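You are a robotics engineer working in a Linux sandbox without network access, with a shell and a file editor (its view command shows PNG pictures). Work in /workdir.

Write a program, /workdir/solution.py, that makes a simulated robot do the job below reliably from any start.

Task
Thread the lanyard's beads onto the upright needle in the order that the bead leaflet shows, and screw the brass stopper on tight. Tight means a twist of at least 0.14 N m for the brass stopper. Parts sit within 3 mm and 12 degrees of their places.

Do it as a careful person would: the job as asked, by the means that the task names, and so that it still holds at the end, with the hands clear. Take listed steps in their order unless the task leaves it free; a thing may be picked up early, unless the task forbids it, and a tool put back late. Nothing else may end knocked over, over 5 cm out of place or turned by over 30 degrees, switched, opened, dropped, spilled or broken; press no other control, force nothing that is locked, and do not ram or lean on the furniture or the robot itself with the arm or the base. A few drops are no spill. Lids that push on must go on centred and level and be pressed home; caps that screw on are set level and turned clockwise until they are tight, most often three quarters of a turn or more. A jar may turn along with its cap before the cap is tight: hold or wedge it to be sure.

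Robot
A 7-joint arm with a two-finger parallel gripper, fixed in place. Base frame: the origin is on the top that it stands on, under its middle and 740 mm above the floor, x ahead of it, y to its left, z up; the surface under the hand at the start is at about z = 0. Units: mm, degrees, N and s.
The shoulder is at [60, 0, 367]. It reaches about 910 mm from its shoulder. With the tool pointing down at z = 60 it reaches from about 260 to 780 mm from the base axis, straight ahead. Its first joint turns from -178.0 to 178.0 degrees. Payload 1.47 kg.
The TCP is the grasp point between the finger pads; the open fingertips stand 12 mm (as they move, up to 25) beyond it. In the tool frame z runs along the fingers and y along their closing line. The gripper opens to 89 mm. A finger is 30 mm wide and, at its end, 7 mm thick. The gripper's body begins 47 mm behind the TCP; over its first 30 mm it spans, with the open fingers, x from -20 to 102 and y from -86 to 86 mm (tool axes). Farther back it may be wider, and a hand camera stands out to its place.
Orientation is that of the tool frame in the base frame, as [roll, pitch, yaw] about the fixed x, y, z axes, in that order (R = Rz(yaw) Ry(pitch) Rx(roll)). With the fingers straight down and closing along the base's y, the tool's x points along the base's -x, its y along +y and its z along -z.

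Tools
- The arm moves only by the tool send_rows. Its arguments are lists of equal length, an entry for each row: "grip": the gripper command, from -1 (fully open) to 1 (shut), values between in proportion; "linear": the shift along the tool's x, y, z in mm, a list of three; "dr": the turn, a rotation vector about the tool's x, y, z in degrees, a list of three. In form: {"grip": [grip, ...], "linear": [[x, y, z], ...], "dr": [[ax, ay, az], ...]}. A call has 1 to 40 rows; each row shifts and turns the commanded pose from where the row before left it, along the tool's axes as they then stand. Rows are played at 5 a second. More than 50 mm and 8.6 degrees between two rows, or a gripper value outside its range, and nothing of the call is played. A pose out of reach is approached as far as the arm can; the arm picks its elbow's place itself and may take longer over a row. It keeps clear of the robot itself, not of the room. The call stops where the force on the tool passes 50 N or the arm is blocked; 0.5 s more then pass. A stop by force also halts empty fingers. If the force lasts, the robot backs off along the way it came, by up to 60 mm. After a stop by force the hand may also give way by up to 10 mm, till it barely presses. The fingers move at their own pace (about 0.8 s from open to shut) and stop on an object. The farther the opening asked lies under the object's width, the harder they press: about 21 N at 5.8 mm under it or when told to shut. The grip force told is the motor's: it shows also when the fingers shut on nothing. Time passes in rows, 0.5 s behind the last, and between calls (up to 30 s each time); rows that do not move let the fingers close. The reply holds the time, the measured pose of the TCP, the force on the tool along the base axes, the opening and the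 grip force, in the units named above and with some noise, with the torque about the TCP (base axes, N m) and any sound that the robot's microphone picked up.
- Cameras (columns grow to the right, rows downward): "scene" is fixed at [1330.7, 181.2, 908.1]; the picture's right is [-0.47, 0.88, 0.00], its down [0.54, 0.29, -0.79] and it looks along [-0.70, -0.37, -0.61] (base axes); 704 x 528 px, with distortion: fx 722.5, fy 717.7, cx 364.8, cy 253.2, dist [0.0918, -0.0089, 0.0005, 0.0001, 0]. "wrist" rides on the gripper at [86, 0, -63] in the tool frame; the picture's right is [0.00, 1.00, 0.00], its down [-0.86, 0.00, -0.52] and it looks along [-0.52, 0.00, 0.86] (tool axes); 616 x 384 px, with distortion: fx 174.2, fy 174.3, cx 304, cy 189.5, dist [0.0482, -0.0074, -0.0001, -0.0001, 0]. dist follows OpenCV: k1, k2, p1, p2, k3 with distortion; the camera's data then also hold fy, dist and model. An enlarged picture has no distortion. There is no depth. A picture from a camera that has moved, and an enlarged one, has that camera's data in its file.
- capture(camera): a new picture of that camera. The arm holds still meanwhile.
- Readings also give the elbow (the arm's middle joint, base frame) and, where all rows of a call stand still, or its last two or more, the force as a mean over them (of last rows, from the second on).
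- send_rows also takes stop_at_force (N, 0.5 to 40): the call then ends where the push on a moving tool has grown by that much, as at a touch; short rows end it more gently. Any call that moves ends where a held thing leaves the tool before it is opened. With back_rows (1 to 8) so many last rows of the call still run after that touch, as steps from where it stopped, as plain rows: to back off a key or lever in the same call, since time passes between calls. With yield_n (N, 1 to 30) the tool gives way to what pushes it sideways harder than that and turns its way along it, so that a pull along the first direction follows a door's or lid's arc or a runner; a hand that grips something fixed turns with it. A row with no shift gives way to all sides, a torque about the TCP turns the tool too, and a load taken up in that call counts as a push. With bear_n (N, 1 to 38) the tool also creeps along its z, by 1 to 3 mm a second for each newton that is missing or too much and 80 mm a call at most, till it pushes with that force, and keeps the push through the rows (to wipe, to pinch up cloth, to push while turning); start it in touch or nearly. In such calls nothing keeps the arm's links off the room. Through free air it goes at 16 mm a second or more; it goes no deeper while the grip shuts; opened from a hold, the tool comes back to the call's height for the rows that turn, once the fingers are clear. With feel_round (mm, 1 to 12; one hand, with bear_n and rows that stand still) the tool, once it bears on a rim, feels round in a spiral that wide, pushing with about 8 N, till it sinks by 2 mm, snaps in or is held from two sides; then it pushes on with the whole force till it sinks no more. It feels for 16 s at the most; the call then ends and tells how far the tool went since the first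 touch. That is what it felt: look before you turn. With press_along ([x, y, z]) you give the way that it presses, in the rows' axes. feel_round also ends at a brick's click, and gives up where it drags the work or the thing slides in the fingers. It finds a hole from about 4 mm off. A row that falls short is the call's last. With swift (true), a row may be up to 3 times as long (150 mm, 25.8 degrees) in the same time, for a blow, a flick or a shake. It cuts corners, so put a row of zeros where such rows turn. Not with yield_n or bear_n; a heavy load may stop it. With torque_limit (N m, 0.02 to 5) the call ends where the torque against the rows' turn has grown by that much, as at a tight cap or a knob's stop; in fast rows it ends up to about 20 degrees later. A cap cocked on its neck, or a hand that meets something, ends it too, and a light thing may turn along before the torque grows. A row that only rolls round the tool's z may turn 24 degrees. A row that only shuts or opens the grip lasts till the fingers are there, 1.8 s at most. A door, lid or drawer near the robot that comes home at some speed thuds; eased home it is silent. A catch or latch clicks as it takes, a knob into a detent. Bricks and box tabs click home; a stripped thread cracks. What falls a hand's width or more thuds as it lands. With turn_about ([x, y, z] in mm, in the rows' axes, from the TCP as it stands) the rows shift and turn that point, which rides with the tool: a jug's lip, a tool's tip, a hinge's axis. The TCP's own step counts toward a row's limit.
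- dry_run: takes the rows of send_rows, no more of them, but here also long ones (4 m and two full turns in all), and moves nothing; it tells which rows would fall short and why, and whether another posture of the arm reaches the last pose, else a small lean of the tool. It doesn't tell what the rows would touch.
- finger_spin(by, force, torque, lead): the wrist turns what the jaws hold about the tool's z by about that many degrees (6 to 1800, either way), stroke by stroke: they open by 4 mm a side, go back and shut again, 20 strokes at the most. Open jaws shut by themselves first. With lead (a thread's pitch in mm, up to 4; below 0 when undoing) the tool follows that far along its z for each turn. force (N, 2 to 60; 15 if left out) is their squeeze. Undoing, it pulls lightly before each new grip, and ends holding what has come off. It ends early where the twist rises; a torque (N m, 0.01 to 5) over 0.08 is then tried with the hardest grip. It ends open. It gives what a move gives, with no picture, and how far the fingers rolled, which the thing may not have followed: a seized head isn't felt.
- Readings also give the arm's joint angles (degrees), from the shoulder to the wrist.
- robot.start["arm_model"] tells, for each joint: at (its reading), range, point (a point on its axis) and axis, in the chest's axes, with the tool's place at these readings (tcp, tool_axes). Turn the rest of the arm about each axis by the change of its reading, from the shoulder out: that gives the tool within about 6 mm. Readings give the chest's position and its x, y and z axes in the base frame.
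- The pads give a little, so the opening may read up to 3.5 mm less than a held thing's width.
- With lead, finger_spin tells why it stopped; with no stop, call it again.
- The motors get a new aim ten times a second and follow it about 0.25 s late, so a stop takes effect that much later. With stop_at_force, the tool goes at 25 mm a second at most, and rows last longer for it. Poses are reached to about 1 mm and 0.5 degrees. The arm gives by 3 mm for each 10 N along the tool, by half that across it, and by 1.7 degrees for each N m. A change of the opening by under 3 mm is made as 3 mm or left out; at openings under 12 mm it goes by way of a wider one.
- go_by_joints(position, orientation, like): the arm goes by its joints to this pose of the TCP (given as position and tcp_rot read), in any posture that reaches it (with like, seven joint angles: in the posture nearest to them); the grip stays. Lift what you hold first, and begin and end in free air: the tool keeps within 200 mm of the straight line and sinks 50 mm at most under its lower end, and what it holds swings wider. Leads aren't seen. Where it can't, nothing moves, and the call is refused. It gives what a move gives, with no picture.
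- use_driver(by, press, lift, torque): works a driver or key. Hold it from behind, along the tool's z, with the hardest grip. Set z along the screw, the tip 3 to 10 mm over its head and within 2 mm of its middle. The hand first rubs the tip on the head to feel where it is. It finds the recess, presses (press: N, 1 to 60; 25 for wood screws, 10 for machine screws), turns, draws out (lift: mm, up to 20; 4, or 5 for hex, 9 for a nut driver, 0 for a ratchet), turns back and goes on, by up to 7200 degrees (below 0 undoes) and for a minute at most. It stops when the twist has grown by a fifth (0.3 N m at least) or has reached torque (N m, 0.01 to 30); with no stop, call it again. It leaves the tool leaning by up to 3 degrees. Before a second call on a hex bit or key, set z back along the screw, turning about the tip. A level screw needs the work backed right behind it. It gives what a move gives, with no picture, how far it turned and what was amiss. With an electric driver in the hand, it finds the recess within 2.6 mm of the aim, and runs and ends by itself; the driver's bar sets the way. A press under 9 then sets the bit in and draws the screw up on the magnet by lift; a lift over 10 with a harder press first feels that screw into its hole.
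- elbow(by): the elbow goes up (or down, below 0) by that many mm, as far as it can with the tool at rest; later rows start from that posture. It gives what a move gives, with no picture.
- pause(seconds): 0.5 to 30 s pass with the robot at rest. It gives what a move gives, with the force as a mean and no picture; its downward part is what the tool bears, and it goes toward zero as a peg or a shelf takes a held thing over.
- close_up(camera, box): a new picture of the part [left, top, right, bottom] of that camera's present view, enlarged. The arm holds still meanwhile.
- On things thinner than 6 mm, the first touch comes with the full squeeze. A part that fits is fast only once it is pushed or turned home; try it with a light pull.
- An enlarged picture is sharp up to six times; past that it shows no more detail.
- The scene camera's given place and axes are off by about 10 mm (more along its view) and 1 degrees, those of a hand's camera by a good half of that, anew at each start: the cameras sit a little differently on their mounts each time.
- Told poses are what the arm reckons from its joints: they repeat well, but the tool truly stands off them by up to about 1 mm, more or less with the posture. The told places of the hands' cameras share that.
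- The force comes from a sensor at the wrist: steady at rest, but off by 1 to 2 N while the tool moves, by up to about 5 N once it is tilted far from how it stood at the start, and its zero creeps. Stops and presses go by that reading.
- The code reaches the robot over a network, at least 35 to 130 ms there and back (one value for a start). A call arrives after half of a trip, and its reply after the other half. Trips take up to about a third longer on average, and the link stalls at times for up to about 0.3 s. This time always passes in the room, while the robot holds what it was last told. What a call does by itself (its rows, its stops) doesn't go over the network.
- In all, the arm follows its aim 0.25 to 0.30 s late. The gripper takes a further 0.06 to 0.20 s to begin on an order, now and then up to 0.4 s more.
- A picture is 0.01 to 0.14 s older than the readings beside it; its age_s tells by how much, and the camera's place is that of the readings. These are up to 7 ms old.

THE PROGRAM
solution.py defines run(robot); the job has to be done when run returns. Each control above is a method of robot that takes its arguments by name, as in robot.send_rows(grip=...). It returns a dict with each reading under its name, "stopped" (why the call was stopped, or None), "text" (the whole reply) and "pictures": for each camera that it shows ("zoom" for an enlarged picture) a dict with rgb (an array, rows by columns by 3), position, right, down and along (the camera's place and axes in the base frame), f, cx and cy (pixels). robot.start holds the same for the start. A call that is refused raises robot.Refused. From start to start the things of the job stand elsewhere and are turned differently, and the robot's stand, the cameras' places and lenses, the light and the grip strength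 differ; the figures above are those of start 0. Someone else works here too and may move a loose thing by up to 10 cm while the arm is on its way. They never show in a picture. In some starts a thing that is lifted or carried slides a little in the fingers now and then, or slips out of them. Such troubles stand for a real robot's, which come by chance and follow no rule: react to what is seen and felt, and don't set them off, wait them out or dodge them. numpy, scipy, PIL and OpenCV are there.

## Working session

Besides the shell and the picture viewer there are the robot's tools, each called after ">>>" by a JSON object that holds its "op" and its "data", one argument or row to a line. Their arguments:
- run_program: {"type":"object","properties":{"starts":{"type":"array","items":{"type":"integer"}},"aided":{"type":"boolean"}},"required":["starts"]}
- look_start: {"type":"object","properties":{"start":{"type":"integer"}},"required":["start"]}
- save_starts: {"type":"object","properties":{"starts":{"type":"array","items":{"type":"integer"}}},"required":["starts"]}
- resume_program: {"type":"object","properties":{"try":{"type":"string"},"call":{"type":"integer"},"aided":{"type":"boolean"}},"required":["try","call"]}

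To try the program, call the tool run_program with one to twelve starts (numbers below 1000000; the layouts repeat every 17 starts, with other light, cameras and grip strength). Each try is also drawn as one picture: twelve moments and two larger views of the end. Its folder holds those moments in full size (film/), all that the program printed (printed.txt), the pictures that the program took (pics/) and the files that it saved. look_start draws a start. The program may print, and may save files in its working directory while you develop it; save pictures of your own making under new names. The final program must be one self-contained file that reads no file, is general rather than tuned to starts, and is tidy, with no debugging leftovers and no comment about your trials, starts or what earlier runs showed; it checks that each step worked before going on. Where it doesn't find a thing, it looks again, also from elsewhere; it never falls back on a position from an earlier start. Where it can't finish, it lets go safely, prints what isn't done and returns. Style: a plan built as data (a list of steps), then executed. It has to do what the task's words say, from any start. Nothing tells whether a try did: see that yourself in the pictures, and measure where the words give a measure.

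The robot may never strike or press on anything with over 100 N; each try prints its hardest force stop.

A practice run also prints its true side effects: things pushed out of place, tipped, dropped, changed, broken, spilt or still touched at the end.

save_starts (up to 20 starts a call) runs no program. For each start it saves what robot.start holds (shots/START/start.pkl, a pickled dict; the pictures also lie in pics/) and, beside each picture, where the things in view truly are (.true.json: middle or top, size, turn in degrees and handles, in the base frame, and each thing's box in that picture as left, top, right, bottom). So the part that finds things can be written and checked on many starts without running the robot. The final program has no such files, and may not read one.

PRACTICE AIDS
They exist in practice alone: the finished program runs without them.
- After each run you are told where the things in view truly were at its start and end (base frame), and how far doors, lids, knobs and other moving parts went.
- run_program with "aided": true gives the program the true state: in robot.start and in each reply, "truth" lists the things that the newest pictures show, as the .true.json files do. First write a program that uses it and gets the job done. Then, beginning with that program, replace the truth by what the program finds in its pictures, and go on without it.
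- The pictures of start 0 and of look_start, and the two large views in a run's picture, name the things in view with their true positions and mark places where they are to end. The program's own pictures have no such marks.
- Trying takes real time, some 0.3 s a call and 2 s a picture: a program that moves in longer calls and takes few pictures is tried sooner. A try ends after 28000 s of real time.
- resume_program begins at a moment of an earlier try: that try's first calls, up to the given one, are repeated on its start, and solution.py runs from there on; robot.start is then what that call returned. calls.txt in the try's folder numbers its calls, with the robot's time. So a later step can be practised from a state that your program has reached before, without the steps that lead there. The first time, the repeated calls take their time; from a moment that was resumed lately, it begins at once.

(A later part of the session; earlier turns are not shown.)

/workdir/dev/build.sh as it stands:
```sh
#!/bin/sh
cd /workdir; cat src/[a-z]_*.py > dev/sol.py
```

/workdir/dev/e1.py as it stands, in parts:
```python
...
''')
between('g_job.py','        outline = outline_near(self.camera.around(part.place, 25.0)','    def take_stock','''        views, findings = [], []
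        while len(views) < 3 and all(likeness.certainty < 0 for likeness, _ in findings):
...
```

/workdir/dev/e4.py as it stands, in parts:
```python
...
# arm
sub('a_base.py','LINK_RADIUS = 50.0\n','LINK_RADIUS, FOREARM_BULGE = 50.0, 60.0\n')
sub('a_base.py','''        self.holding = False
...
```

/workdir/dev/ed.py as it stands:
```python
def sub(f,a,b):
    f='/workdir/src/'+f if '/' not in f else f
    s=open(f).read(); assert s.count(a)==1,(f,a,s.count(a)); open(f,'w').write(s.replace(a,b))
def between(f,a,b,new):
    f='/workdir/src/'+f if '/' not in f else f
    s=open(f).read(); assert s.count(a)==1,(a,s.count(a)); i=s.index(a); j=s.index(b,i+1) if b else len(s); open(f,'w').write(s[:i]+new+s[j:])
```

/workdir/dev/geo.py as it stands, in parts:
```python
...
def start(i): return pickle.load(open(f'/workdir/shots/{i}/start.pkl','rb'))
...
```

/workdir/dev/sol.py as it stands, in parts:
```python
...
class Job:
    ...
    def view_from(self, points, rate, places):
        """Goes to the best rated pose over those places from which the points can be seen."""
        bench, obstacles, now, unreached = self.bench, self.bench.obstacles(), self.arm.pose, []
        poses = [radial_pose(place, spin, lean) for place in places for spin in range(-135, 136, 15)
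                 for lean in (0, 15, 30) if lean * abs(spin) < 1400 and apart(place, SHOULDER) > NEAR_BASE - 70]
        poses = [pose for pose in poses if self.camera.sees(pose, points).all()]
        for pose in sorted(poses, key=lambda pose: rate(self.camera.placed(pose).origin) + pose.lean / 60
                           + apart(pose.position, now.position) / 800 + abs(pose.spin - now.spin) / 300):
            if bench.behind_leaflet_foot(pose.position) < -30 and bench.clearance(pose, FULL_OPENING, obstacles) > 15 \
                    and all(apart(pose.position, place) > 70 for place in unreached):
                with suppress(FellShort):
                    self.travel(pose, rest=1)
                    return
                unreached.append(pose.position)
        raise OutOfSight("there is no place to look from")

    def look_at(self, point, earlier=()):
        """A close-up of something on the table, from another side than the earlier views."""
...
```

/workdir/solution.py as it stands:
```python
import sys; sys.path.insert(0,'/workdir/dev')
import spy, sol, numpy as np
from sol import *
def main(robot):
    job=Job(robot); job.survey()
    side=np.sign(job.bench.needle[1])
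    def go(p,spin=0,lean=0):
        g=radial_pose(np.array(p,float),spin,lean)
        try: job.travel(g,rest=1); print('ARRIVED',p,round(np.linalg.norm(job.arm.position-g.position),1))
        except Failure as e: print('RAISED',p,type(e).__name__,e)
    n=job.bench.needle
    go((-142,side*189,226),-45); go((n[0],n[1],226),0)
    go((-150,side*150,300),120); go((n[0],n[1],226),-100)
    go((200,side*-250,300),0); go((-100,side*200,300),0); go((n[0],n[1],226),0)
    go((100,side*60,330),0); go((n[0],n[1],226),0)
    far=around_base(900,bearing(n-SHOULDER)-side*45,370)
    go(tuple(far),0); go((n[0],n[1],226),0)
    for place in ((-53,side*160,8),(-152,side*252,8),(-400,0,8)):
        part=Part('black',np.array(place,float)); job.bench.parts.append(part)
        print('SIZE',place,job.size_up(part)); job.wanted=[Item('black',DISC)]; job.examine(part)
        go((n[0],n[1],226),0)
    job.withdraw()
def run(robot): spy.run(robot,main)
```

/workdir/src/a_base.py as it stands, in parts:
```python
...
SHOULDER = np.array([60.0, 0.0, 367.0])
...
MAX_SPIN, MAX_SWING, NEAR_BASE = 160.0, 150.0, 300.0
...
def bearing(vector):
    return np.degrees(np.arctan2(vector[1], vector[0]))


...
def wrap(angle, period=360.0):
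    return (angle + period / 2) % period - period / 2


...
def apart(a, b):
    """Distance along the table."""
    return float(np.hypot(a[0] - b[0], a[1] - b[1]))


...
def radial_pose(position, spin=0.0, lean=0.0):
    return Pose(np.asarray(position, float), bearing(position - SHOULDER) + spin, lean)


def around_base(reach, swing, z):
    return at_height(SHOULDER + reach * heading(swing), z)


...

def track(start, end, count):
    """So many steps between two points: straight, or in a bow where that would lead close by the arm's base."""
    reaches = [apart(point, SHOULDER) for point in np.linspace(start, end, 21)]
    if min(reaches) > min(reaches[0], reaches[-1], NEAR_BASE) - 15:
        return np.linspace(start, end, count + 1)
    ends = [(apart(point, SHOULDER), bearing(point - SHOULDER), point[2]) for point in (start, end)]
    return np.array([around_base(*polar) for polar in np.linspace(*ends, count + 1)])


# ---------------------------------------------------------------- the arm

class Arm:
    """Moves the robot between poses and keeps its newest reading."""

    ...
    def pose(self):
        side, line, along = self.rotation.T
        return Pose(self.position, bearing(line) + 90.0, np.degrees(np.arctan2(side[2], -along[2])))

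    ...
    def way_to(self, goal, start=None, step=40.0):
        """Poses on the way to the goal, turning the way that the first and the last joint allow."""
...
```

```bash
cd /workdir; cp dev/final_v1.py solution.py; sed -n '/#14 /,$p' runs/036_start305/log.txt | grep -v " pic$" | sed 's/F \[[^]]*\] w 88.8//' | cut -c1-250; echo ======; sed -n '/#14 /,$p' runs/036_start177/log.txt | grep -v " pic$" | sed 's/F \[[^]]*\] w 88.8//' | cut -c1-170 | head -60
```

```text
    #14 22.2 send_r16  [-141.9, -189.5, 227.9] [-179.9, -0.6, 178.3]  [-110, -35, -29, 162, -22, 51, 62]  
ARRIVED (-142, np.float64(-189.0), 226) 2.0
    #15 27.4 send_r22  [365.8, -279.0, 227.9] [-179.9, -0.2, -42.2]  [-40, -2, -2, 137, 0, 45, 0]  
ARRIVED (np.float64(366.7747039794922), np.float64(-276.9865264892578), 226) 2.9
    #16 32.9 send_r22  [-149.5, -148.9, 299.4] [-179.8, 0.0, -24.8]  [-112, -49, -28, 156, -22, 71, -99]  
ARRIVED (-150, np.float64(-150.0), 300) 1.3
    #17 38.0 send_r22  [366.7, -275.4, 225.6] [-179.6, 0.0, -141.9]  [-87, -4, 45, 138, 4, 44, 97]  
ARRIVED (np.float64(366.7747039794922), np.float64(-276.9865264892578), 226) 1.6
    #18 44.9 send_r31  [200.6, 249.5, 302.8] [-179.8, 0.1, 60.5]  [14, -47, 39, 151, 30, 72, -27]  
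ARRIVED (200, np.float64(250.0), 300) 2.9
    #19 52.5 send_r29  [-91.0, -207.5, 300.3] [-179.9, 0.2, -126.3]  [-26, -110, -46, 148, -61, 129, 71]  
  >> SHORT 11.7 mm 2.4 deg [-100. -200.  300.] r 256 ["out of reach, approached as far as the arm can: row 26 (row 26: the arm would meet the robot's body; short by 10.0 mm and 2.0 degrees)"]
ARRIVED (-100, np.float64(-200.0), 300) 11.7
    #20 57.0 send_r19  [367.0, -276.9, 224.3] [-179.9, 0.4, -41.9]  [57, -82, -76, 130, -74, 95, 51]  
ARRIVED (np.float64(366.7747039794922), np.float64(-276.9865264892578), 226) 1.7
    #21 58.8 send_r6  [367.0, -276.6, 369.9] [179.8, 0.3, -42.0]  [61, -72, -60, 116, -59, 107, 49]  
    #22 61.9 go_by_0  [226.8, -249.3, 369.4] [179.9, 0.0, -56.2]  [-55, -35, -1, 141, 0, 74, 0]  
    #23 64.5 send_r9  [103.5, -65.3, 370.7] [180.0, -0.3, -56.2]  [-23, -92, -9, 158, -10, 113, 30]  
  >> SHORT 41.2 mm 0.3 deg [100. -60. 330.] r 72 ["out of reach, approached as far as the arm can: row 6 (row 6: the arm would meet the robot's body; short by 6.0 mm and 0.0 degrees)"]
    #24 65.3 send_r1  [103.2, -65.0, 369.6] [-179.9, 0.0, -56.2]  [-23, -92, -9, 158, -10, 113, 30]  
    #25 67.5 go_by_0  [226.2, -249.5, 369.6] [-179.9, 0.1, -56.1]  [-55, -35, -1, 141, 0, 74, 0]  
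    #26 70.1 send_r9  [104.2, -65.3, 369.2] [180.0, -0.3, -56.6]  [-23, -92, -9, 158, -10, 113, 30]  
  >> SHORT 39.8 mm 0.4 deg [100. -60. 330.] r 72 ["out of reach, approached as far as the arm can: row 6 (row 6: the arm would meet the robot's body; short by 6.0 mm and 0.0 degrees)"]
RAISED (100, np.float64(-60.0), 330) FellShort the arm fell short of its goal
    #27 73.3 send_r13  [366.9, -276.0, 225.2] [179.8, -0.1, -42.0]  [4, -3, -46, 138, -3, 44, 3]  
ARRIVED (np.float64(366.7747039794922), np.float64(-276.9865264892578), 226) 1.3
    #28 77.7 send_r25  [729.1, -79.8, 370.3] [-179.8, 0.1, -14.6]  [-2, 57, -22, 24, 19, 100, 4]  
  >> SHORT 261.9 mm 17.5 deg [958.83  45.87 370.  ] r 900 ['out of reach, approached as far as the arm can: row 16 (row 16: the arm is stretched; short by 24.0 mm and 2.0 degrees)']
    #29 78.5 send_r1  [729.2, -79.8, 370.3] [-179.8, 0.1, -14.6]  [-2, 57, -22, 25, 19, 100, 4]  
    #30 80.0 go_by_0  [694.1, 33.5, 369.7] [-179.9, 0.0, 2.9]  [3, 35, 0, 62, 0, 84, 0]  
    #31 81.2 send_r10  [734.3, 34.0, 369.6] [-179.9, -0.1, 2.9]  [3, 57, -1, 24, 1, 99, 0]  
  >> SHORT 224.8 mm 0.1 deg [958.83  45.87 370.  ] r 900 ['out of reach, approached as far as the arm can: row 2 (row 2: the arm is stretched; short by 36.0 mm and 0.0 degrees)']
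RAISED (np.float64(958.830547028537), np.float64(45.86553966084912), np.float64(370.0)) FellShort the arm fell short of its goal
    #32 85.3 send_r16  [366.5, -276.8, 228.7] [180.0, -0.2, -42.0]  [-20, -3, -22, 138, -2, 45, 1]  
ARRIVED (np.float64(366.7747039794922), np.float64(-276.9865264892578), 226) 2.7
    #33 89.5 send_r12  [27.3, -239.5, 300.4] [179.5, 0.0, -97.9]  [-98, -48, 1, 160, 0, 68, 0]  
  >> size black [ -53. -160.] None
SIZE (-53, np.float64(-160.0), 8) None
    #35 92.0 send_r6  [-22.5, -250.8, 226.2] [-179.6, -0.1, -108.1]  [-104, -34, -5, 165, -3, 49, 2]  
  >> examined black [ -53. -160.    8.] None False
    #37 95.4 send_r13  [366.7, -278.4, 225.7] [-180.0, 0.4, -42.4]  [-64, -2, 22, 137, 1, 45, -1]  
ARRIVED (np.float64(366.7747039794922), np.float64(-276.9865264892578), 226) 1.4
    #38 99.0 send_r13  [7.4, -252.3, 298.2] [-179.7, -0.2, -86.6]  [-98, -43, -4, 158, -2, 65, -13]  
  >> size black [-152. -252.] None
SIZE (-152, np.float64(-252.0), 8) None
    #40 101.6 send_r6  [-1.6, -281.4, 225.8] [179.9, 0.0, -102.4]  [-100, -28, -2, 161, -1, 47, 1]  
  >> examined black [-152. -252.    8.] None False
    #42 105.0 send_r13  [367.0, -277.9, 226.4] [-180.0, 0.1, -42.1]  [-65, -2, 23, 137, 1, 45, -1]  
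ARRIVED (np.float64(366.7747039794922), np.float64(-276.9865264892578), 226) 1.0
    #43 110.7 send_r23  [-240.7, -159.2, 299.5] [-179.9, -15.1, -167.0]  [-136, -36, -14, 157, -19, 45, 30]  
  >> size black [-400.    0.] None
SIZE (-400, 0, 8) None
    #45 113.5 send_r6  [-249.8, -210.5, 224.7] [179.9, 0.2, -175.8]  [-128, -10, -18, 145, -4, 44, 33]  
  >> examined black [-400.    0.    8.] None False
    #47 118.7 send_r22  [366.6, -277.2, 226.7] [-179.9, 0.0, -42.2]  [-65, -2, 23, 137, 2, 45, -1]  
ARRIVED (np.float64(366.7747039794922), np.float64(-276.9865264892578), 226) 0.8
    #48 119.7 send_r2  [366.3, -277.2, 299.4] [-179.8, -0.1, -42.2]  [-64, -10, 21, 131, 4, 58, -3]  
    #49 120.9 send_r3  [366.5, -277.3, 299.3] [-179.8, 0.0, -42.2]  [-64, -10, 21, 131, 4, 58, -3]  
real 47 s, cpu 7
======
    #14 21.6 send_r22  [-97.4, 260.7, 252.1] [180.0, 0.1, 68.3] F [-0.5, -0.2, -0.1] w 88.7 [170, -39, -47, 154, -32, 60, 79]  
  >> SHORT 88.4 mm 23.6 deg [-142.  189.  226.] r 277 ["out of reach, approached as far as the arm can: row 16 (row 16: the arm would meet the robot's body; short by 9.0 
    #15 23.3 send_r5  [-97.1, 261.3, 371.0] [-179.7, 0.2, 68.2] F [-0.1, -0.2, -0.1] w 88.7 [172, -46, -38, 139, -26, 81, 80]  
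    #17 24.1 send_r10  [-98.1, 260.4, 370.5] [-179.8, 0.2, 68.7] F [-0.1, 0.1, 0.1] w 88.7 [172, -46, -38, 139, -26, 81, 79]  
  >> SHORT 82.4 mm 68.2 deg [-159.06  204.97  370.  ] r 300 ["out of reach, approached as far as the arm can: row 1 (row 1: the arm would meet the robot's body; short by 
RAISED (-142, np.float64(189.0), 226) FellShort the arm fell short of its goal
    #18 27.5 send_r15  [257.2, 453.9, 236.2] [-179.8, -0.6, 65.4] F [0.2, -0.4, -0.2] w 88.7 [175, -60, -89, 115, -63, 78, 42]  
  >> SHORT 23.8 mm 0.7 deg [275.71 464.78 226.  ] r 512 ['out of reach, approached as far as the arm can: row 12 (row 12: joint 1 at its end (1 is at the shoulder); short
    #19 29.3 send_r6  [255.0, 453.4, 369.9] [179.6, -0.5, 65.5] F [-0.2, -0.3, 0.0] w 88.7 [175, -52, -77, 103, -51, 92, 38]  
    #20 32.3 go_by_0  [276.0, 464.8, 369.5] [179.7, 0.1, 65.1] F [-0.2, -0.1, -0.1] w 88.7 [66, 7, -1, 102, 0, 72, 0]  
    #21 34.3 send_r7  [275.0, 465.1, 226.2] [-179.6, -0.2, 65.1] F [-0.3, -0.5, -0.1] w 88.7 [64, 15, 0, 116, 0, 49, 0]  
ARRIVED (np.float64(275.708740234375), np.float64(464.77508544921875), 226) 0.8
    #22 38.8 send_r30  [-16.1, 249.1, 277.0] [-179.9, 0.3, -158.4] F [-0.1, 0.0, -0.2] w 88.7 [97, -41, 9, 160, 7, 61, -100]  
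  >> SHORT 168.2 mm 62.9 deg [-150.  150.  300.] r 258 ["out of reach, approached as far as the arm can: row 19 (row 19: the arm would meet the robot's body; short by 10.
    #23 40.2 send_r4  [-15.9, 249.6, 370.1] [180.0, 0.2, -158.5] F [-0.1, -0.2, -0.1] w 88.7 [97, -45, 8, 146, 5, 78, -100]  
    #25 41.7 send_r8  [-47.4, 235.8, 369.7] [179.9, 0.0, -169.0] F [0.2, -0.4, 0.1] w 88.7 [117, -45, -2, 147, -1, 78, -75]  
  >> SHORT 149.9 mm 46.5 deg [-184.12  174.37  370.  ] r 300 ["out of reach, approached as far as the arm can: row 2 (row 2: the arm would meet the robot's body; short by
RAISED (-150, np.float64(150.0), 300) FellShort the arm fell short of its goal
    #26 49.2 send_r34  [276.2, 463.3, 226.3] [179.6, 0.0, -34.7] F [0.1, -0.4, -0.6] w 88.7 [70, 15, -5, 116, 2, 50, 98]  
ARRIVED (np.float64(275.708740234375), np.float64(464.77508544921875), 226) 1.6
    #27 56.3 send_r32  [195.5, -249.0, 297.2] [-179.7, 0.0, -61.0] F [0.0, -0.2, 0.3] w 88.7 [-7, -54, -46, 151, -37, 76, 33]  
  >> SHORT 5.4 mm 0.4 deg [ 200. -250.  300.] r 287 []
ARRIVED (200, np.float64(-250.0), 300) 5.4
    #28 61.8 send_r29  [-39.7, 238.4, 299.2] [179.7, 0.0, 112.6] F [0.4, -0.4, -0.3] w 88.7 [103, -43, 9, 157, 6, 66, -6]  
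  >> SHORT 71.5 mm 16.1 deg [-100.  200.  300.] r 256 ["out of reach, approached as far as the arm can: row 24 (row 24: the arm would meet the robot's body; short by 6.0 
    #29 63.0 send_r3  [-38.3, 238.5, 369.6] [-179.7, -0.2, 112.5] F [0.0, -0.6, -0.3] w 88.7 [103, -45, 7, 147, 5, 78, -6]  
    #31 63.9 send_r4  [-40.2, 239.3, 369.9] [-179.7, -0.2, 113.0] F [0.1, -0.1, 0.1] w 88.7 [103, -45, 7, 147, 5, 78, -6]  
  >> SHORT 87.4 mm 15.7 deg [-127.41  234.26  370.  ] r 300 ["out of reach, approached as far as the arm can: row 1 (row 1: the arm would meet the robot's body; short by 
RAISED (-100, np.float64(200.0), 300) FellShort the arm fell short of its goal
    #32 67.3 send_r14  [276.8, 463.4, 225.7] [179.7, 0.2, 65.0] F [-0.1, 0.0, 0.0] w 88.7 [80, 15, -16, 116, 5, 50, -4]  
ARRIVED (np.float64(275.708740234375), np.float64(464.77508544921875), 226) 1.8
    #33 71.5 send_r20  [104.6, 68.3, 369.1] [-179.8, -0.2, 56.6] F [-0.2, 0.2, 0.2] w 88.7 [72, -89, -5, 159, -5, 110, 14]  
  >> SHORT 40.2 mm 0.4 deg [100.  60. 330.] r 72 ["out of reach, approached as far as the arm can: row 17 (row 17: the arm would meet the robot's body; short by 9.0 mm an
    #34 72.3 send_r1  [104.2, 68.3, 370.5] [-179.7, 0.1, 56.7] F [0.1, -0.3, -0.1] w 88.7 [72, -89, -5, 158, -5, 110, 14]  
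    #35 74.2 go_by_0  [226.7, 250.0, 370.3] [-179.8, 0.1, 56.2] F [0.0, 0.2, 0.3] w 88.7 [55, -35, 1, 141, 1, 74, -1]  
    #36 76.0 send_r9  [105.2, 67.5, 369.2] [179.8, -0.1, 56.2] F [0.1, 0.1, 0.3] w 88.7 [57, -88, 0, 159, 0, 110, 1]  
  >> SHORT 40.2 mm 0.2 deg [100.  60. 330.] r 72 ["out of reach, approached as far as the arm can: row 6 (row 6: the arm would meet the robot's body; short by 10.0 mm and
RAISED (100, np.float64(60.0), 330) FellShort the arm fell short of its goal
    #37 79.7 send_r15  [274.6, 465.2, 225.2] [179.9, -0.1, 65.1] F [0.3, -0.2, 0.0] w 88.7 [57, 15, 9, 116, -3, 49, 2]  
ARRIVED (np.float64(275.708740234375), np.float64(464.77508544921875), 226) 1.4
    #38 83.2 send_r25  [564.7, 394.9, 370.6] [-179.6, -0.2, 45.0] F [-4.8, -1.3, 0.7] w 88.7 [40, 36, -4, 59, 3, 84, -8] stopped in row 15: the force on the tool passed i
RAISED (np.float64(905.1669373175162), np.float64(309.34260628844777), np.float64(370.0)) Mishap the arm was stopped in row 15: the force on the tool passed its limit at 
    #39 86.6 send_r14  [275.7, 465.7, 227.7] [-179.8, 0.3, 64.5] F [0.0, -0.5, -0.2] w 88.7 [56, 15, 9, 115, -3, 50, 3]  
ARRIVED (np.float64(275.708740234375), np.float64(464.77508544921875), 226) 1.9
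    #40 89.9 send_r12  [27.2, 239.9, 299.4] [179.8, 0.2, 97.7] F [0.4, -0.1, 0.0] w 88.7 [80, -49, 16, 159, 13, 69, -12]  
  >> size black [-53. 160.] None
SIZE (-53, np.float64(160.0), 8) None
    #42 92.1 send_r5  [36.6, 249.5, 226.3] [-179.8, 0.0, 110.7] F [0.1, 0.0, 0.0] w 88.7 [82, -39, 15, 167, 12, 52, -25]  
    #44 93.8 send_r11  [-4.0, 233.5, 226.3] [180.0, 0.0, 123.6] F [0.2, 0.0, -0.1] w 88.7 [90, -42, 17, 168, 14, 53, -29]  
  >> SHORT 158.7 mm 47.0 deg [-150.7   172.98  226.  ] r 273 ["out of reach, approached as far as the arm can: row 2 (row 2: the arm would meet the robot's body; short by
    #45 95.6 send_r6  [-3.3, 233.2, 370.3] [-179.9, -0.1, 123.4] F [-0.2, -0.4, -0.3] w 88.7 [87, -50, 13, 148, 10, 81, -30]  
    #47 96.4 send_r7  [-3.4, 233.3, 369.9] [-179.9, 0.0, 123.4] F [-0.1, -0.5, -0.1] w 88.7 [87, -50, 13, 148, 10, 81, -30]  
  >> SHORT 173.9 mm 17.2 deg [-171.87  190.36  370.  ] r 300 ["out of reach, approached as far as the arm can: row 1 (row 1: the arm would meet the robot's body; short by
    #48 97.3 send_r20  [-4.3, 233.3, 368.7] [-179.9, -0.1, 123.9] F [0.2, -0.3, 0.2] w 88.7 [88, -50, 13, 149, 10, 81, -30]  
  >> SHORT 250.9 mm 120.4 deg [-210.7   232.98  226.  ] r 357 ["out of reach, approached as far as the arm can: row 1 (row 1: the arm would meet the robot's body; short b
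    #49 98.5 send_r1  [-4.1, 232.9, 370.5] [-179.9, -0.1, 123.9] F [0.2, 0.1, 0.0] w 88.7 [102, -49, 2, 148, 2, 80, -21]  
    #51 99.3 send_r9  [-4.1, 232.9, 370.6] [-179.9, -0.1, 123.9] F [0.2, 0.0, 0.1] w 88.7 [102, -49, 3, 148, 2, 80, -21]  
  >> SHORT 206.6 mm 15.4 deg [-210.7   232.98  370.  ] r 357 ["out of reach, approached as far as the arm can: row 1 (row 1: the arm would meet the robot's body; short by
    #52 100.2 send_r16  [-4.1, 232.8, 370.6] [-179.9, -0.1, 123.9] F [0.2, 0.0, 0.0] w 88.7 [102, -49, 3, 148, 2, 80, -21]  
  >> SHORT 214.5 mm 91.8 deg [-150.7   292.98  226.  ] r 361 ["out of reach, approached as far as the arm can: row 1 (row 1: the arm would meet the robot's body; short by
```

```bash
cd /workdir/dev; python3 - <<'E'
from ed import *
A='a_base.py'; G='g_job.py'
between(A,"def track(","# ---------------------------------------------------------------- the arm",'''def track(start, end, count):
    """So many steps between two points: straight, or round the arm's base where that would lead close by it."""
    reaches = [apart(point, SHOULDER) for point in np.linspace(start, end, 21)]
    least = min(reaches[0], reaches[-1], NEAR_BASE)
    if min(reaches) > least - 15:
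        return np.linspace(start, end, count + 1)
    shares = np.linspace(0, 1, count + 1)
    reaches = least + (reaches[0] - least) * (1 - shares) ** 3 + (reaches[-1] - least) * shares ** 3
    swings = np.linspace(bearing(start - SHOULDER), bearing(end - SHOULDER), count + 1)
    return np.array(list(map(around_base, reaches, swings, np.linspace(start[2], end[2], count + 1))))


''')
sub(G,'''                unreached.append(pose.position)
''','''                unreached.append(pose.position)
                if len(unreached) > 3:
                    break
''')
E
sh build.sh; cd ..; awk 'length>120' dev/sol.py; python3 -m pyflakes dev/sol.py 2>/dev/null; python3 - <<'E'
import sys; sys.path.insert(0,'dev')
from sol import *
class R: start={}
arm=Arm(R())
rng=np.random.default_rng(0); worst=0; near=1e9; n=0
for _ in range(2000):
    a,b=(radial_pose(around_base(rng.uniform(230,700),rng.uniform(-140,140),rng.uniform(85,370)),rng.uniform(-135,135)) for _ in 'ab')
    w=[a]+arm.way_to(b,a)
    worst=max(worst,max(np.linalg.norm(p.position-q.position) for p,q in zip(w,w[1:]))); near=min(near,min(apart(p.position,SHOULDER) for p in w)); n=max(n,len(w))
    assert np.allclose(w[-1].position,b.position) and abs(wrap(w[-1].yaw-b.yaw))<1e-6
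    assert max(abs(p.spin) for p in w)<160,(a,b)
print(worst,near,n)
E
printf "import sys; sys.path.insert(0,'/workdir/dev')\nfrom spy import run\n" > solution.py
```

```text
Traceback (most recent call last):
  File "<stdin>", line 11, in <module>
AssertionError: (Pose(position=array([-195.98503716,  412.53551134,  317.51826292]), yaw=np.float64(-12.440326293484887), lean=0.0), Pose(position=array([-351.89384353, -480.63203672,  292.95180223]), yaw=np.float64(-218.16902135177904), lean=0.0))
```

>>> {"op": "run_program", "data": {
  "starts": [156,173,170,172,176,178,179,180,185,183,188,305],
  "aided": true
}}

```text
start 156: the program ran to its end; ended at 623 s after 300 calls; force stops 0; side effects: none; picture: runs/037_start156/film.png
truly, at the start (base frame, mm): disc bead middle [660.0, -429.0, 5.0], turned -107.0 degrees; round bead middle [359.0, -195.0, 9.0], turned -29.0 degrees; barrel bead middle [571.0, -202.0, 10.0], turned -118.0 degrees; hex bead middle [764.0, -307.0, 8.0], turned -143.0 degrees; round bead middle [426.0, -421.0, 9.0], turned 52.0 degrees; hex bead middle [549.0, -370.0, 8.0], turned 94.0 degrees; barrel bead middle [500.0, -226.0, 10.0], turned 89.0 degrees; round bead middle [536.0, -460.0, 9.0], turned -57.0 degrees; disc bead middle [666.0, -118.0, 5.0], turned -34.0 degrees; brass stopper middle [811.0, -356.0, 8.0], turned 9.0 degrees
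truly, at the end (base frame, mm): disc bead middle [565.0, -324.0, 25.0], turned -107.0 degrees; round bead middle [564.0, -325.0, 39.0], turned -21.0 degrees; barrel bead middle [566.0, -325.0, 58.0], turned -143.0 degrees; hex bead middle [564.0, -325.0, 75.0], turned -123.0 degrees; round bead middle [565.0, -325.0, 91.0], turned 25.0 degrees; hex bead middle [565.0, -325.0, 108.0], turned -180.0 degrees; barrel bead middle [565.0, -325.0, 125.0], turned 86.0 degrees; round bead middle [565.0, -325.0, 144.0], turned -158.0 degrees; disc bead middle [565.0, -325.0, 157.0], turned -55.0 degrees; brass stopper middle [565.0, -325.0, 170.0], turned -79.0 degrees; bead leaflet middle [572.0, -593.0, 133.0], turned -178.0 degrees

start 173: the program ran to its end; ended at 627 s after 298 calls; force stops 0; side effects: none; picture: runs/037_start173/film.png
truly, at the start (base frame, mm): disc bead middle [660.0, -429.0, 5.0], turned -107.0 degrees; round bead middle [359.0, -195.0, 9.0], turned -29.0 degrees; barrel bead middle [571.0, -202.0, 10.0], turned -118.0 degrees; hex bead middle [764.0, -307.0, 8.0], turned -143.0 degrees; round bead middle [426.0, -421.0, 9.0], turned 52.0 degrees; hex bead middle [549.0, -370.0, 8.0], turned 94.0 degrees; barrel bead middle [500.0, -226.0, 10.0], turned 89.0 degrees; round bead middle [536.0, -460.0, 9.0], turned -57.0 degrees; disc bead middle [666.0, -118.0, 5.0], turned -34.0 degrees; brass stopper middle [811.0, -356.0, 8.0], turned 9.0 degrees
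truly, at the end (base frame, mm): disc bead middle [565.0, -325.0, 157.0], turned -43.0 degrees; round bead middle [565.0, -326.0, 39.0], turned -20.0 degrees; barrel bead middle [565.0, -326.0, 58.0], turned -145.0 degrees; hex bead middle [566.0, -326.0, 75.0], turned -120.0 degrees; round bead middle [565.0, -326.0, 91.0], turned 69.0 degrees; hex bead middle [565.0, -325.0, 108.0], turned -178.0 degrees; barrel bead middle [565.0, -326.0, 125.0], turned 85.0 degrees; round bead middle [565.0, -326.0, 144.0], turned -157.0 degrees; disc bead middle [565.0, -325.0, 25.0], turned -109.0 degrees; brass stopper middle [565.0, -325.0, 170.0], turned -109.0 degrees; bead leaflet middle [572.0, -593.0, 133.0], turned -178.0 degrees

start 170: the program ran to its end; ended at 478 s after 217 calls; force stops 0; side effects: none; picture: runs/037_start170/film.png
truly, at the start (base frame, mm): disc bead middle [644.0, -385.0, 5.0], turned 147.0 degrees; round bead middle [423.0, -307.0, 9.0], turned -36.0 degrees; barrel bead middle [567.0, -204.0, 10.0], turned 36.0 degrees; hex bead middle [394.0, -427.0, 8.0], turned 11.0 degrees; round bead middle [469.0, -384.0, 9.0], turned 34.0 degrees; hex bead middle [550.0, -397.0, 8.0], turned -41.0 degrees; barrel bead middle [601.0, -275.0, 10.0], turned 102.0 degrees; round bead middle [300.0, -257.0, 9.0], turned 50.0 degrees; disc bead middle [390.0, -379.0, 5.0], turned 57.0 degrees; brass stopper middle [631.0, -139.0, 8.0], turned -57.0 degrees; blue cord plug middle [150.0, -451.0, 7.0], turned 180.0 degrees; orange cord plug middle [93.0, -451.0, 7.0], turned 180.0 degrees; blue strand middle [155.0, -325.0, 4.0]; orange strand middle [98.0, -325.0, 4.0]; braid chart middle [-95.0, -589.0, 133.0], turned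 180.0 degrees
truly, at the end (base frame, mm): disc bead middle [514.0, -324.0, 157.0], turned 147.0 degrees; round bead middle [516.0, -325.0, 39.0], turned -35.0 degrees; barrel bead middle [514.0, -325.0, 58.0], turned 9.0 degrees; hex bead middle [515.0, -325.0, 75.0], turned 2.0 degrees; round bead middle [515.0, -325.0, 91.0], turned 83.0 degrees; hex bead middle [515.0, -325.0, 108.0], turned -2.0 degrees; barrel bead middle [515.0, -325.0, 125.0], turned 88.0 degrees; round bead middle [516.0, -326.0, 144.0], turned 5.0 degrees; disc bead middle [516.0, -325.0, 25.0], turned 53.0 degrees; brass stopper middle [515.0, -325.0, 170.0], turned 138.0 degrees; bead leaflet middle [513.0, -591.0, 133.0], turned -180.0 degrees

start 172: the program ran to its end; ended at 597 s after 278 calls; force stops 0; side effects: none; picture: runs/037_start172/film.png
truly, at the start (base frame, mm): disc bead middle [647.0, -221.0, 5.0], turned 15.0 degrees; round bead middle [362.0, -334.0, 9.0], turned 30.0 degrees; barrel bead middle [725.0, -187.0, 10.0], turned 27.0 degrees; hex bead middle [408.0, -339.0, 8.0], turned 102.0 degrees; round bead middle [514.0, -225.0, 9.0], turned 155.0 degrees; hex bead middle [650.0, -167.0, 8.0], turned 152.0 degrees; barrel bead middle [491.0, -409.0, 10.0], turned -81.0 degrees; round bead middle [732.0, -313.0, 9.0], turned -29.0 degrees; disc bead middle [542.0, -281.0, 5.0], turned 29.0 degrees; brass stopper middle [676.0, -424.0, 8.0], turned 74.0 degrees; orange strand middle [198.0, -325.0, 4.0]; blue strand middle [255.0, -325.0, 4.0]; orange cord plug middle [193.0, -451.0, 7.0], turned 180.0 degrees; blue cord plug middle [250.0, -451.0, 7.0], turned 180.0 degrees; orange cord plug middle [193.0, -199.0, 7.0],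 turned -180.0 degrees; blue cord plug middle [250.0, -199.0, 7.0], turned -180.0 degrees
truly, at the end (base frame, mm): disc bead middle [615.0, -325.0, 157.0], turned 3.0 degrees; round bead middle [615.0, -326.0, 39.0], turned 100.0 degrees; barrel bead middle [615.0, -324.0, 58.0], turned 9.0 degrees; hex bead middle [615.0, -324.0, 75.0], turned 117.0 degrees; round bead middle [615.0, -325.0, 91.0], turned 154.0 degrees; hex bead middle [615.0, -325.0, 108.0], turned 119.0 degrees; barrel bead middle [615.0, -326.0, 125.0], turned -62.0 degrees; round bead middle [615.0, -325.0, 144.0], turned -39.0 degrees; disc bead middle [615.0, -325.0, 25.0], turned 59.0 degrees; brass stopper middle [615.0, -325.0, 170.0], turned -152.0 degrees; bead leaflet middle [588.0, -597.0, 133.0], turned 179.0 degrees

start 176: the program ran to its end; ended at 577 s after 268 calls; force stops 0; side effects: none; picture: runs/037_start176/film.png
truly, at the start (base frame, mm): disc bead middle [586.0, -349.0, 5.0], turned -74.0 degrees; round bead middle [630.0, -274.0, 9.0], turned 177.0 degrees; barrel bead middle [401.0, -278.0, 10.0], turned -123.0 degrees; hex bead middle [687.0, -274.0, 8.0], turned 50.0 degrees; round bead middle [755.0, -180.0, 9.0], turned 164.0 degrees; hex bead middle [583.0, -133.0, 8.0], turned 58.0 degrees; barrel bead middle [664.0, -78.0, 10.0], turned -159.0 degrees; round bead middle [667.0, -14.0, 9.0], turned 42.0 degrees; disc bead middle [733.0, -348.0, 5.0], turned 61.0 degrees; brass stopper middle [665.0, -180.0, 8.0], turned 23.0 degrees; blue cord plug middle [250.0, -99.0, 7.0], turned -180.0 degrees; blue strand middle [255.0, -225.0, 4.0]
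truly, at the end (base frame, mm): disc bead middle [615.0, -225.0, 25.0], turned -160.0 degrees; round bead middle [616.0, -226.0, 39.0], turned -151.0 degrees; hex bead middle [615.0, -226.0, 75.0], turned -1.0 degrees; round bead middle [616.0, -225.0, 91.0], turned 139.0 degrees; hex bead middle [615.0, -225.0, 108.0], turned 59.0 degrees; barrel bead middle [616.0, -225.0, 125.0], turned 176.0 degrees; round bead middle [615.0, -226.0, 144.0], turned 5.0 degrees; disc bead middle [615.0, -225.0, 157.0], turned 64.0 degrees; brass stopper middle [615.0, -225.0, 170.0], turned -53.0 degrees; bead leaflet middle [604.0, -491.0, 133.0], turned 178.0 degrees

start 178: the program ran to its end; ended at 535 s after 243 calls; force stops 0; side effects: none; picture: runs/037_start178/film.png
truly, at the start (base frame, mm): disc bead middle [390.0, -127.0, 5.0], turned -43.0 degrees; round bead middle [422.0, -71.0, 9.0], turned -137.0 degrees; barrel bead middle [768.0, -228.0, 10.0], turned 70.0 degrees; hex bead middle [689.0, -22.0, 8.0], turned 157.0 degrees; round bead middle [592.0, -304.0, 9.0], turned -93.0 degrees; hex bead middle [634.0, -110.0, 8.0], turned -134.0 degrees; barrel bead middle [333.0, -281.0, 10.0], turned 73.0 degrees; round bead middle [518.0, -320.0, 9.0], turned -138.0 degrees; disc bead middle [434.0, -222.0, 5.0], turned 122.0 degrees; brass stopper middle [605.0, -183.0, 8.0], turned -108.0 degrees; bead leaflet middle [546.0, -468.0, 133.0], turned -179.0 degrees; blue cord plug middle [200.0, -351.0, 7.0], turned 180.0 degrees; orange cord plug middle [143.0, -351.0, 7.0], turned 180.0 degrees; blue strand middle [205.0, -225.0, 4.0]
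truly, at the end (base frame, mm): disc bead middle [565.0, -225.0, 157.0], turned -74.0 degrees; round bead middle [566.0, -225.0, 39.0], turned -167.0 degrees; barrel bead middle [565.0, -225.0, 58.0], turned 30.0 degrees; hex bead middle [565.0, -225.0, 75.0], turned 116.0 degrees; round bead middle [564.0, -225.0, 91.0], turned -123.0 degrees; hex bead middle [566.0, -225.0, 108.0], turned 177.0 degrees; barrel bead middle [565.0, -225.0, 125.0], turned 71.0 degrees; round bead middle [565.0, -225.0, 144.0], turned -161.0 degrees; disc bead middle [565.0, -225.0, 25.0], turned 77.0 degrees; brass stopper middle [565.0, -225.0, 170.0], turned 6.0 degrees; bead leaflet middle [546.0, -468.0, 133.0], turned -179.0 degrees

start 179: the program ran to its end; ended at 576 s after 270 calls; force stops 0; side effects: none; picture: runs/037_start179/film.png
truly, at the start (base frame, mm): disc bead middle [692.0, -346.0, 5.0], turned -1.0 degrees; round bead middle [571.0, -161.0, 9.0], turned 122.0 degrees; barrel bead middle [549.0, -274.0, 10.0], turned -103.0 degrees; hex bead middle [479.0, -312.0, 8.0], turned -102.0 degrees; round bead middle [456.0, -185.0, 9.0], turned 7.0 degrees; hex bead middle [430.0, -228.0, 8.0], turned -91.0 degrees; barrel bead middle [497.0, -147.0, 10.0], turned -143.0 degrees; round bead middle [561.0, -348.0, 9.0], turned -145.0 degrees; disc bead middle [554.0, -66.0, 5.0], turned -109.0 degrees; brass stopper middle [338.0, -208.0, 8.0], turned 165.0 degrees; blue cord plug middle [200.0, -351.0, 7.0], turned 180.0 degrees; orange cord plug middle [143.0, -351.0, 7.0], turned 180.0 degrees; braid chart middle [-45.0, -489.0, 133.0], turned -180.0 degrees; orange strand middle [148.0, -225.0, 4.0]; blue strand middle [205.0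, -225.0, 4.0]
truly, at the end (base frame, mm): disc bead middle [565.0, -225.0, 157.0], turned 11.0 degrees; round bead middle [564.0, -225.0, 39.0], turned 162.0 degrees; hex bead middle [565.0, -226.0, 75.0], turned -105.0 degrees; round bead middle [564.0, -225.0, 91.0], turned -50.0 degrees; hex bead middle [565.0, -225.0, 108.0], turned -58.0 degrees; barrel bead middle [565.0, -224.0, 125.0], turned -165.0 degrees; round bead middle [565.0, -226.0, 144.0], turned 134.0 degrees; disc bead middle [565.0, -225.0, 25.0], turned -145.0 degrees; brass stopper middle [565.0, -225.0, 170.0], turned 29.0 degrees; bead leaflet middle [565.0, -489.0, 133.0], turned -180.0 degrees

start 180: the program ran to its end; ended at 550 s after 261 calls; force stops 0; side effects: none; picture: runs/037_start180/film.png
truly, at the start (base frame, mm): disc bead middle [580.0, -314.0, 5.0], turned 68.0 degrees; round bead middle [457.0, -377.0, 9.0], turned -167.0 degrees; barrel bead middle [313.0, -357.0, 10.0], turned -166.0 degrees; hex bead middle [374.0, -300.0, 8.0], turned 28.0 degrees; round bead middle [702.0, -348.0, 9.0], turned -162.0 degrees; hex bead middle [556.0, -179.0, 8.0], turned -44.0 degrees; barrel bead middle [330.0, -175.0, 10.0], turned -78.0 degrees; round bead middle [370.0, -95.0, 9.0], turned 157.0 degrees; disc bead middle [647.0, -224.0, 5.0], turned -70.0 degrees; brass stopper middle [673.0, -147.0, 8.0], turned 85.0 degrees
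truly, at the end (base frame, mm): disc bead middle [515.0, -275.0, 25.0], turned 97.0 degrees; round bead middle [515.0, -275.0, 39.0], turned -167.0 degrees; barrel bead middle [516.0, -275.0, 58.0], turned -83.0 degrees; hex bead middle [515.0, -276.0, 75.0], turned 62.0 degrees; round bead middle [515.0, -275.0, 91.0], turned -179.0 degrees; hex bead middle [515.0, -276.0, 108.0], turned 0.0 degrees; barrel bead middle [515.0, -275.0, 125.0], turned -95.0 degrees; round bead middle [515.0, -275.0, 144.0], turned 123.0 degrees; disc bead middle [516.0, -275.0, 157.0], turned -110.0 degrees; brass stopper middle [515.0, -275.0, 170.0], turned -91.0 degrees; bead leaflet middle [541.0, -543.0, 133.0], turned 180.0 degrees

start 185: the program ran to its end; ended at 480 s after 218 calls; force stops 0; side effects: none; picture: runs/037_start185/film.png
truly, at the start (base frame, mm): disc bead middle [463.0, 63.0, 5.0], turned -11.0 degrees; round bead middle [606.0, 201.0, 9.0], turned 144.0 degrees; barrel bead middle [680.0, 297.0, 10.0], turned 66.0 degrees; hex bead middle [397.0, 89.0, 8.0], turned 128.0 degrees; round bead middle [415.0, 365.0, 9.0], turned -72.0 degrees; hex bead middle [377.0, 255.0, 8.0], turned -125.0 degrees; barrel bead middle [683.0, 225.0, 10.0], turned 33.0 degrees; round bead middle [682.0, 106.0, 9.0], turned -77.0 degrees; disc bead middle [481.0, 280.0, 5.0], turned 95.0 degrees; brass stopper middle [639.0, 151.0, 8.0], turned 39.0 degrees; bead leaflet middle [710.0, -52.0, 133.0], turned -135.0 degrees; blue strand middle [269.0, -120.0, 4.0]
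truly, at the end (base frame, mm): disc bead middle [523.0, 134.0, 25.0], turned -10.0 degrees; round bead middle [523.0, 134.0, 39.0], turned 152.0 degrees; hex bead middle [524.0, 134.0, 75.0], turned 109.0 degrees; round bead middle [524.0, 134.0, 91.0], turned -94.0 degrees; hex bead middle [523.0, 135.0, 108.0], turned -137.0 degrees; barrel bead middle [524.0, 135.0, 125.0], turned 42.0 degrees; round bead middle [524.0, 134.0, 144.0], turned -164.0 degrees; disc bead middle [524.0, 134.0, 157.0], turned 87.0 degrees; brass stopper middle [523.0, 134.0, 170.0], turned -89.0 degrees; bead leaflet middle [710.0, -52.0, 133.0], turned -135.0 degrees

start 183: the program ran to its end; ended at 567 s after 265 calls; force stops 0; side effects: none; picture: runs/037_start183/film.png
truly, at the start (base frame, mm): disc bead middle [97.0, 332.0, 5.0], turned -112.0 degrees; round bead middle [404.0, 206.0, 9.0], turned 171.0 degrees; barrel bead middle [323.0, 317.0, 10.0], turned -99.0 degrees; hex bead middle [268.0, 386.0, 8.0], turned 87.0 degrees; round bead middle [377.0, 673.0, 9.0], turned 146.0 degrees; hex bead middle [222.0, 344.0, 8.0], turned -21.0 degrees; barrel bead middle [330.0, 662.0, 10.0], turned 119.0 degrees; round bead middle [411.0, 306.0, 9.0], turned 118.0 degrees; disc bead middle [322.0, 599.0, 5.0], turned -22.0 degrees; brass stopper middle [367.0, 438.0, 8.0], turned -31.0 degrees
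truly, at the end (base frame, mm): disc bead middle [324.0, 416.0, 157.0], turned -118.0 degrees; round bead middle [325.0, 416.0, 39.0], turned -136.0 degrees; hex bead middle [325.0, 415.0, 75.0], turned 151.0 degrees; round bead middle [325.0, 416.0, 91.0], turned 150.0 degrees; hex bead middle [325.0, 415.0, 108.0], turned -33.0 degrees; barrel bead middle [325.0, 416.0, 125.0], turned 129.0 degrees; round bead middle [324.0, 416.0, 144.0], turned 152.0 degrees; disc bead middle [324.0, 416.0, 25.0], turned -14.0 degrees; brass stopper middle [325.0, 415.0, 170.0], turned -117.0 degrees; bead leaflet middle [589.0, 408.0, 133.0], turned -92.0 degrees

start 188: the program ran to its end; ended at 520 s after 238 calls; force stops 0; side effects: none; picture: runs/037_start188/film.png
truly, at the start (base frame, mm): disc bead middle [253.0, -739.0, 5.0], turned -127.0 degrees; round bead middle [-16.0, -563.0, 9.0], turned 158.0 degrees; barrel bead middle [398.0, -513.0, 10.0], turned -60.0 degrees; hex bead middle [275.0, -627.0, 8.0], turned -23.0 degrees; round bead middle [151.0, -467.0, 9.0], turned -84.0 degrees; hex bead middle [97.0, -575.0, 8.0], turned -8.0 degrees; barrel bead middle [179.0, -684.0, 10.0], turned -75.0 degrees; round bead middle [172.0, -373.0, 9.0], turned 11.0 degrees; disc bead middle [201.0, -502.0, 5.0], turned 180.0 degrees; brass stopper middle [17.0, -439.0, 8.0], turned -157.0 degrees
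truly, at the end (base frame, mm): disc bead middle [170.0, -558.0, 157.0], turned -113.0 degrees; round bead middle [169.0, -559.0, 39.0], turned 171.0 degrees; hex bead middle [170.0, -559.0, 75.0], turned -54.0 degrees; round bead middle [171.0, -558.0, 91.0], turned -71.0 degrees; hex bead middle [170.0, -559.0, 108.0], turned 74.0 degrees; barrel bead middle [170.0, -559.0, 125.0], turned -72.0 degrees; round bead middle [171.0, -559.0, 144.0], turned 3.0 degrees; disc bead middle [169.0, -558.0, 25.0], turned -102.0 degrees; brass stopper middle [170.0, -559.0, 170.0], turned 71.0 degrees; bead leaflet middle [32.0, -803.0, 133.0], turned 136.0 degrees

start 305: the program ran to its end; ended at 547 s after 263 calls; force stops 0; side effects: none; picture: runs/037_start305/film.png
truly, at the start (base frame, mm): disc bead middle [645.0, -324.0, 5.0], turned -105.0 degrees; round bead middle [478.0, -328.0, 9.0], turned -135.0 degrees; barrel bead middle [443.0, -391.0, 10.0], turned -138.0 degrees; hex bead middle [510.0, -216.0, 8.0], turned -134.0 degrees; round bead middle [526.0, -404.0, 9.0], turned -63.0 degrees; hex bead middle [70.0, -300.0, 8.0], turned -8.0 degrees; barrel bead middle [360.0, -209.0, 10.0], turned 160.0 degrees; round bead middle [251.0, -286.0, 9.0], turned -80.0 degrees; disc bead middle [548.0, -310.0, 5.0], turned 78.0 degrees; brass stopper middle [165.0, -205.0, 8.0], turned 158.0 degrees
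truly, at the end (base frame, mm): disc bead middle [365.0, -275.0, 157.0], turned -137.0 degrees; round bead middle [364.0, -275.0, 39.0], turned -169.0 degrees; barrel bead middle [365.0, -274.0, 58.0], turned -153.0 degrees; hex bead middle [364.0, -274.0, 75.0], turned -123.0 degrees; round bead middle [364.0, -275.0, 91.0], turned -168.0 degrees; hex bead middle [365.0, -275.0, 108.0], turned 5.0 degrees; barrel bead middle [365.0, -275.0, 125.0], turned 156.0 degrees; round bead middle [365.0, -275.0, 144.0], turned -81.0 degrees; disc bead middle [365.0, -275.0, 25.0], turned 58.0 degrees; brass stopper middle [365.0, -275.0, 170.0], turned 27.0 degrees; bead leaflet middle [368.0, -543.0, 133.0], turned 179.0 degrees
```

```bash
cd /workdir/dev; python3 - <<'E'
from ed import *
A='a_base.py'
between(A,"def track(","# ---------------------------------------------------------------- the arm",'''def track(start, end, count):
    """So many steps between two points: straight, unless that would lead close by or behind the arm's base."""
    reaches = [apart(point, SHOULDER) for point in np.linspace(start, end, 21)]
    swings = np.linspace(bearing(start - SHOULDER), bearing(end - SHOULDER), count + 1)
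    least = min(reaches[0], reaches[-1], NEAR_BASE)
    if min(reaches) > least - 15 and np.ptp(swings) < 180:
        return np.linspace(start, end, count + 1)
    shares = np.linspace(0, 1, count + 1)
    reaches = least + (reaches[0] - least) * (1 - shares) ** 3 + (reaches[-1] - least) * shares ** 3
    return np.array(list(map(around_base, reaches, swings, np.linspace(start[2], end[2], count + 1))))


''')
E
sh build.sh; cd ..; awk 'length>120' dev/sol.py; python3 -m pyflakes dev/sol.py 2>/dev/null; python3 - <<'E'
import sys; sys.path.insert(0,'dev')
from sol import *
class R: start={}
arm=Arm(R())
rng=np.random.default_rng(0); worst=0; near=1e9; n=0; sp=0
for _ in range(3000):
    a,b=(radial_pose(around_base(rng.uniform(230,700),rng.uniform(-150,150),rng.uniform(85,370)),rng.uniform(-135,135)) for _ in 'ab')
    w=[a]+arm.way_to(b,a)
    worst=max(worst,max(np.linalg.norm(p.position-q.position) for p,q in zip(w,w[1:]))); near=min(near,min(apart(p.position,SHOULDER) for p in w)); n=max(n,len(w))
    assert np.allclose(w[-1].position,b.position) and abs(wrap(w[-1].yaw-b.yaw))<1e-6
    sp=max(sp,max(abs(p.spin) for p in w))
print('longest step',worst,'nearest',near,'rows',n,'spin',sp)
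E
cp dev/final_v1.py solution.py
grep -H "SHORT" runs/037_*/log.txt | sed 's/runs.037_start//' | cut -c1-230 | head; grep -H "Traceback\|^  [a-z].*: \|Stopped" runs/037_*/log.txt | sed 's/runs.037_start//' | cut -c1-150 | head -40; grep -c "The beads are threaded and" runs/037_*/log.txt | sed 's/.*://' | tr '\n' ' '; grep -h ">> gap" runs/037_*/log.txt | tr '\n' ' ' | cut -c1-400
```

```text
longest step 41.32071142228054 nearest 217.90622342365424 rows 88 spin 134.99157606281398
156/log.txt:  >> SHORT 3.2 mm 0.1 deg [ 563.5 -323.7  140.3] r 599 []
156/log.txt:  red round bead: it is no longer there
170/log.txt:  blue round bead: it is no longer there
172/log.txt:  orange round bead: it is no longer there
172/log.txt:  brass stopper: it slipped out of the fingers
173/log.txt:  black disc bead: the fingers did not close on it
176/log.txt:  yellow hex bead: it is no longer there
179/log.txt:  blue barrel bead: it slipped out of the fingers
180/log.txt:  blue barrel bead: it is no longer there
180/log.txt:  green hex bead: it has shifted in the fingers
305/log.txt:  green hex bead: it is no longer there
305/log.txt:  brass stopper: it has shifted in the fingers
1 1 1 1 1 1 1 1 1 1 1 1   >> gap -1.8471855005433326   >> gap -1.5565913447700552   >> gap -2.051961161297271   >> gap -2.05463906216562   >> gap -1.577704849212381   >> gap -1.6324209345080476   >> gap -1.4195563404204563   >> gap -1.43751017912939   >> gap -1.4286893369585982   >> gap -1.662485823976823   >> gap -1.931399284263108   >> gap -1.2182620791503496 
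```

```bash
cd /workdir; n=$(grep -n "did not close" runs/037_start173/log.txt | head -1 | cut -d: -f1); sed -n "$((n-3)),$((n+14))p" runs/037_start173/log.txt | grep -v " pic$" | cut -c1-150; cp dev/sol.py solution.py; cp dev/sol.py dev/final_v2.py; wc -l solution.py; grep -n "#" solution.py | grep -v "# -----" | cut -c1-150; grep -n "open(\|import \|truth\|pickle\|np.load\|imwrite" solution.py
```

```text
    #64 95.1 send_r2  [667.9, -255.3, 25.5] [179.7, -0.4, -22.7] F [-0.1, -0.3, -0.1] w 40.2 [-25, 62, 3, 72, -4, 45, 2]  
    #65 96.9 send_r3  [667.8, -255.3, 25.4] [179.7, -0.4, -22.7] F [-0.1, -0.2, -0.1] w 0.0 [-25, 62, 3, 72, -4, 45, 2]  
    #66 98.5 send_r3  [667.8, -255.2, 25.4] [179.7, -0.4, -22.7] F [-0.1, -0.2, 0.1] w 39.9 [-25, 62, 3, 72, -4, 45, 2]  
  !! pick Mishap the fingers did not close on it
  black disc bead: the fingers did not close on it
    #67 101.9 send_r14  [646.1, -246.8, 369.6] [180.0, 0.1, -22.7] F [-0.3, -0.3, 0.0] w 39.9 [-25, 35, 4, 61, -2, 84, 1]  
    #70 105.7 send_r9  [699.4, -104.9, 226.7] [-179.6, 0.2, -9.7] F [-0.3, -0.3, 0.3] w 39.9 [-14, 41, 7, 75, -5, 64, 3]  
  >> examined black [ 668.68 -255.      5.  ] black disc bead False
  >> grasp ('thread', 'spin 30 lean 0 off 0.0 open 40')
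    #72 107.9 send_r7  [665.9, -119.1, 71.9] [179.8, -0.1, 19.3] F [-0.1, -0.4, 0.0] w 39.9 [-21, 49, 12, 89, -13, 42, -22]  
    #74 109.0 send_r1  [665.1, -117.9, 61.9] [179.9, 0.1, 18.8] F [-0.1, 0.1, 0.3] w 39.9 [-20, 50, 11, 89, -13, 42, -22]  
    #75 111.0 send_r7 {'stop_at_force': 4.0} [664.6, -118.2, 28.6] [179.9, 0.1, 18.7] F [-0.3, -0.3, 0.1] w 39.9 [-20, 55, 10, 88, -14, 39, -22]  
    #76 112.9 send_r9 {'stop_at_force': 3.0} [665.0, -117.7, 23.5] [-180.0, 0.1, 19.2] F [-0.4, -0.3, 0.6] w 39.9 [-20, 55, 10, 87, -14, 39, -22] stop
    #77 113.9 send_r2  [665.1, -117.7, 25.6] [179.9, 0.1, 19.2] F [-0.5, -0.3, 0.0] w 39.9 [-20, 55, 10, 87, -14, 39, -22]  
1987 solution.py
20:# The arm and its hand.
33:# The needle, its block and the leaflet.
1339:# Where to look down from: outward and to the left of a place, and the hand's spin.
1341:# Rounds of looks at the needle's tip: pairs of a spin and a step aside, the last look's spin, how far to search.
1345:# Rounds of taking stock: how far aside to read the leaflet from, how widely to look again, how far off parts may be.
1347:# How far beside the needle's tip to aim at each try, along the tool's x and y.
5:from contextlib import suppress
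6:from copy import copy
7:from dataclasses import dataclass, replace
8:from functools import cached_property
9:from itertools import chain, product
11:import cv2
12:import numpy as np
13:from scipy.ndimage import gaussian_filter1d, maximum_filter1d
14:from scipy.optimize import least_squares, linear_sum_assignment
15:from scipy.spatial.transform import Rotation
```

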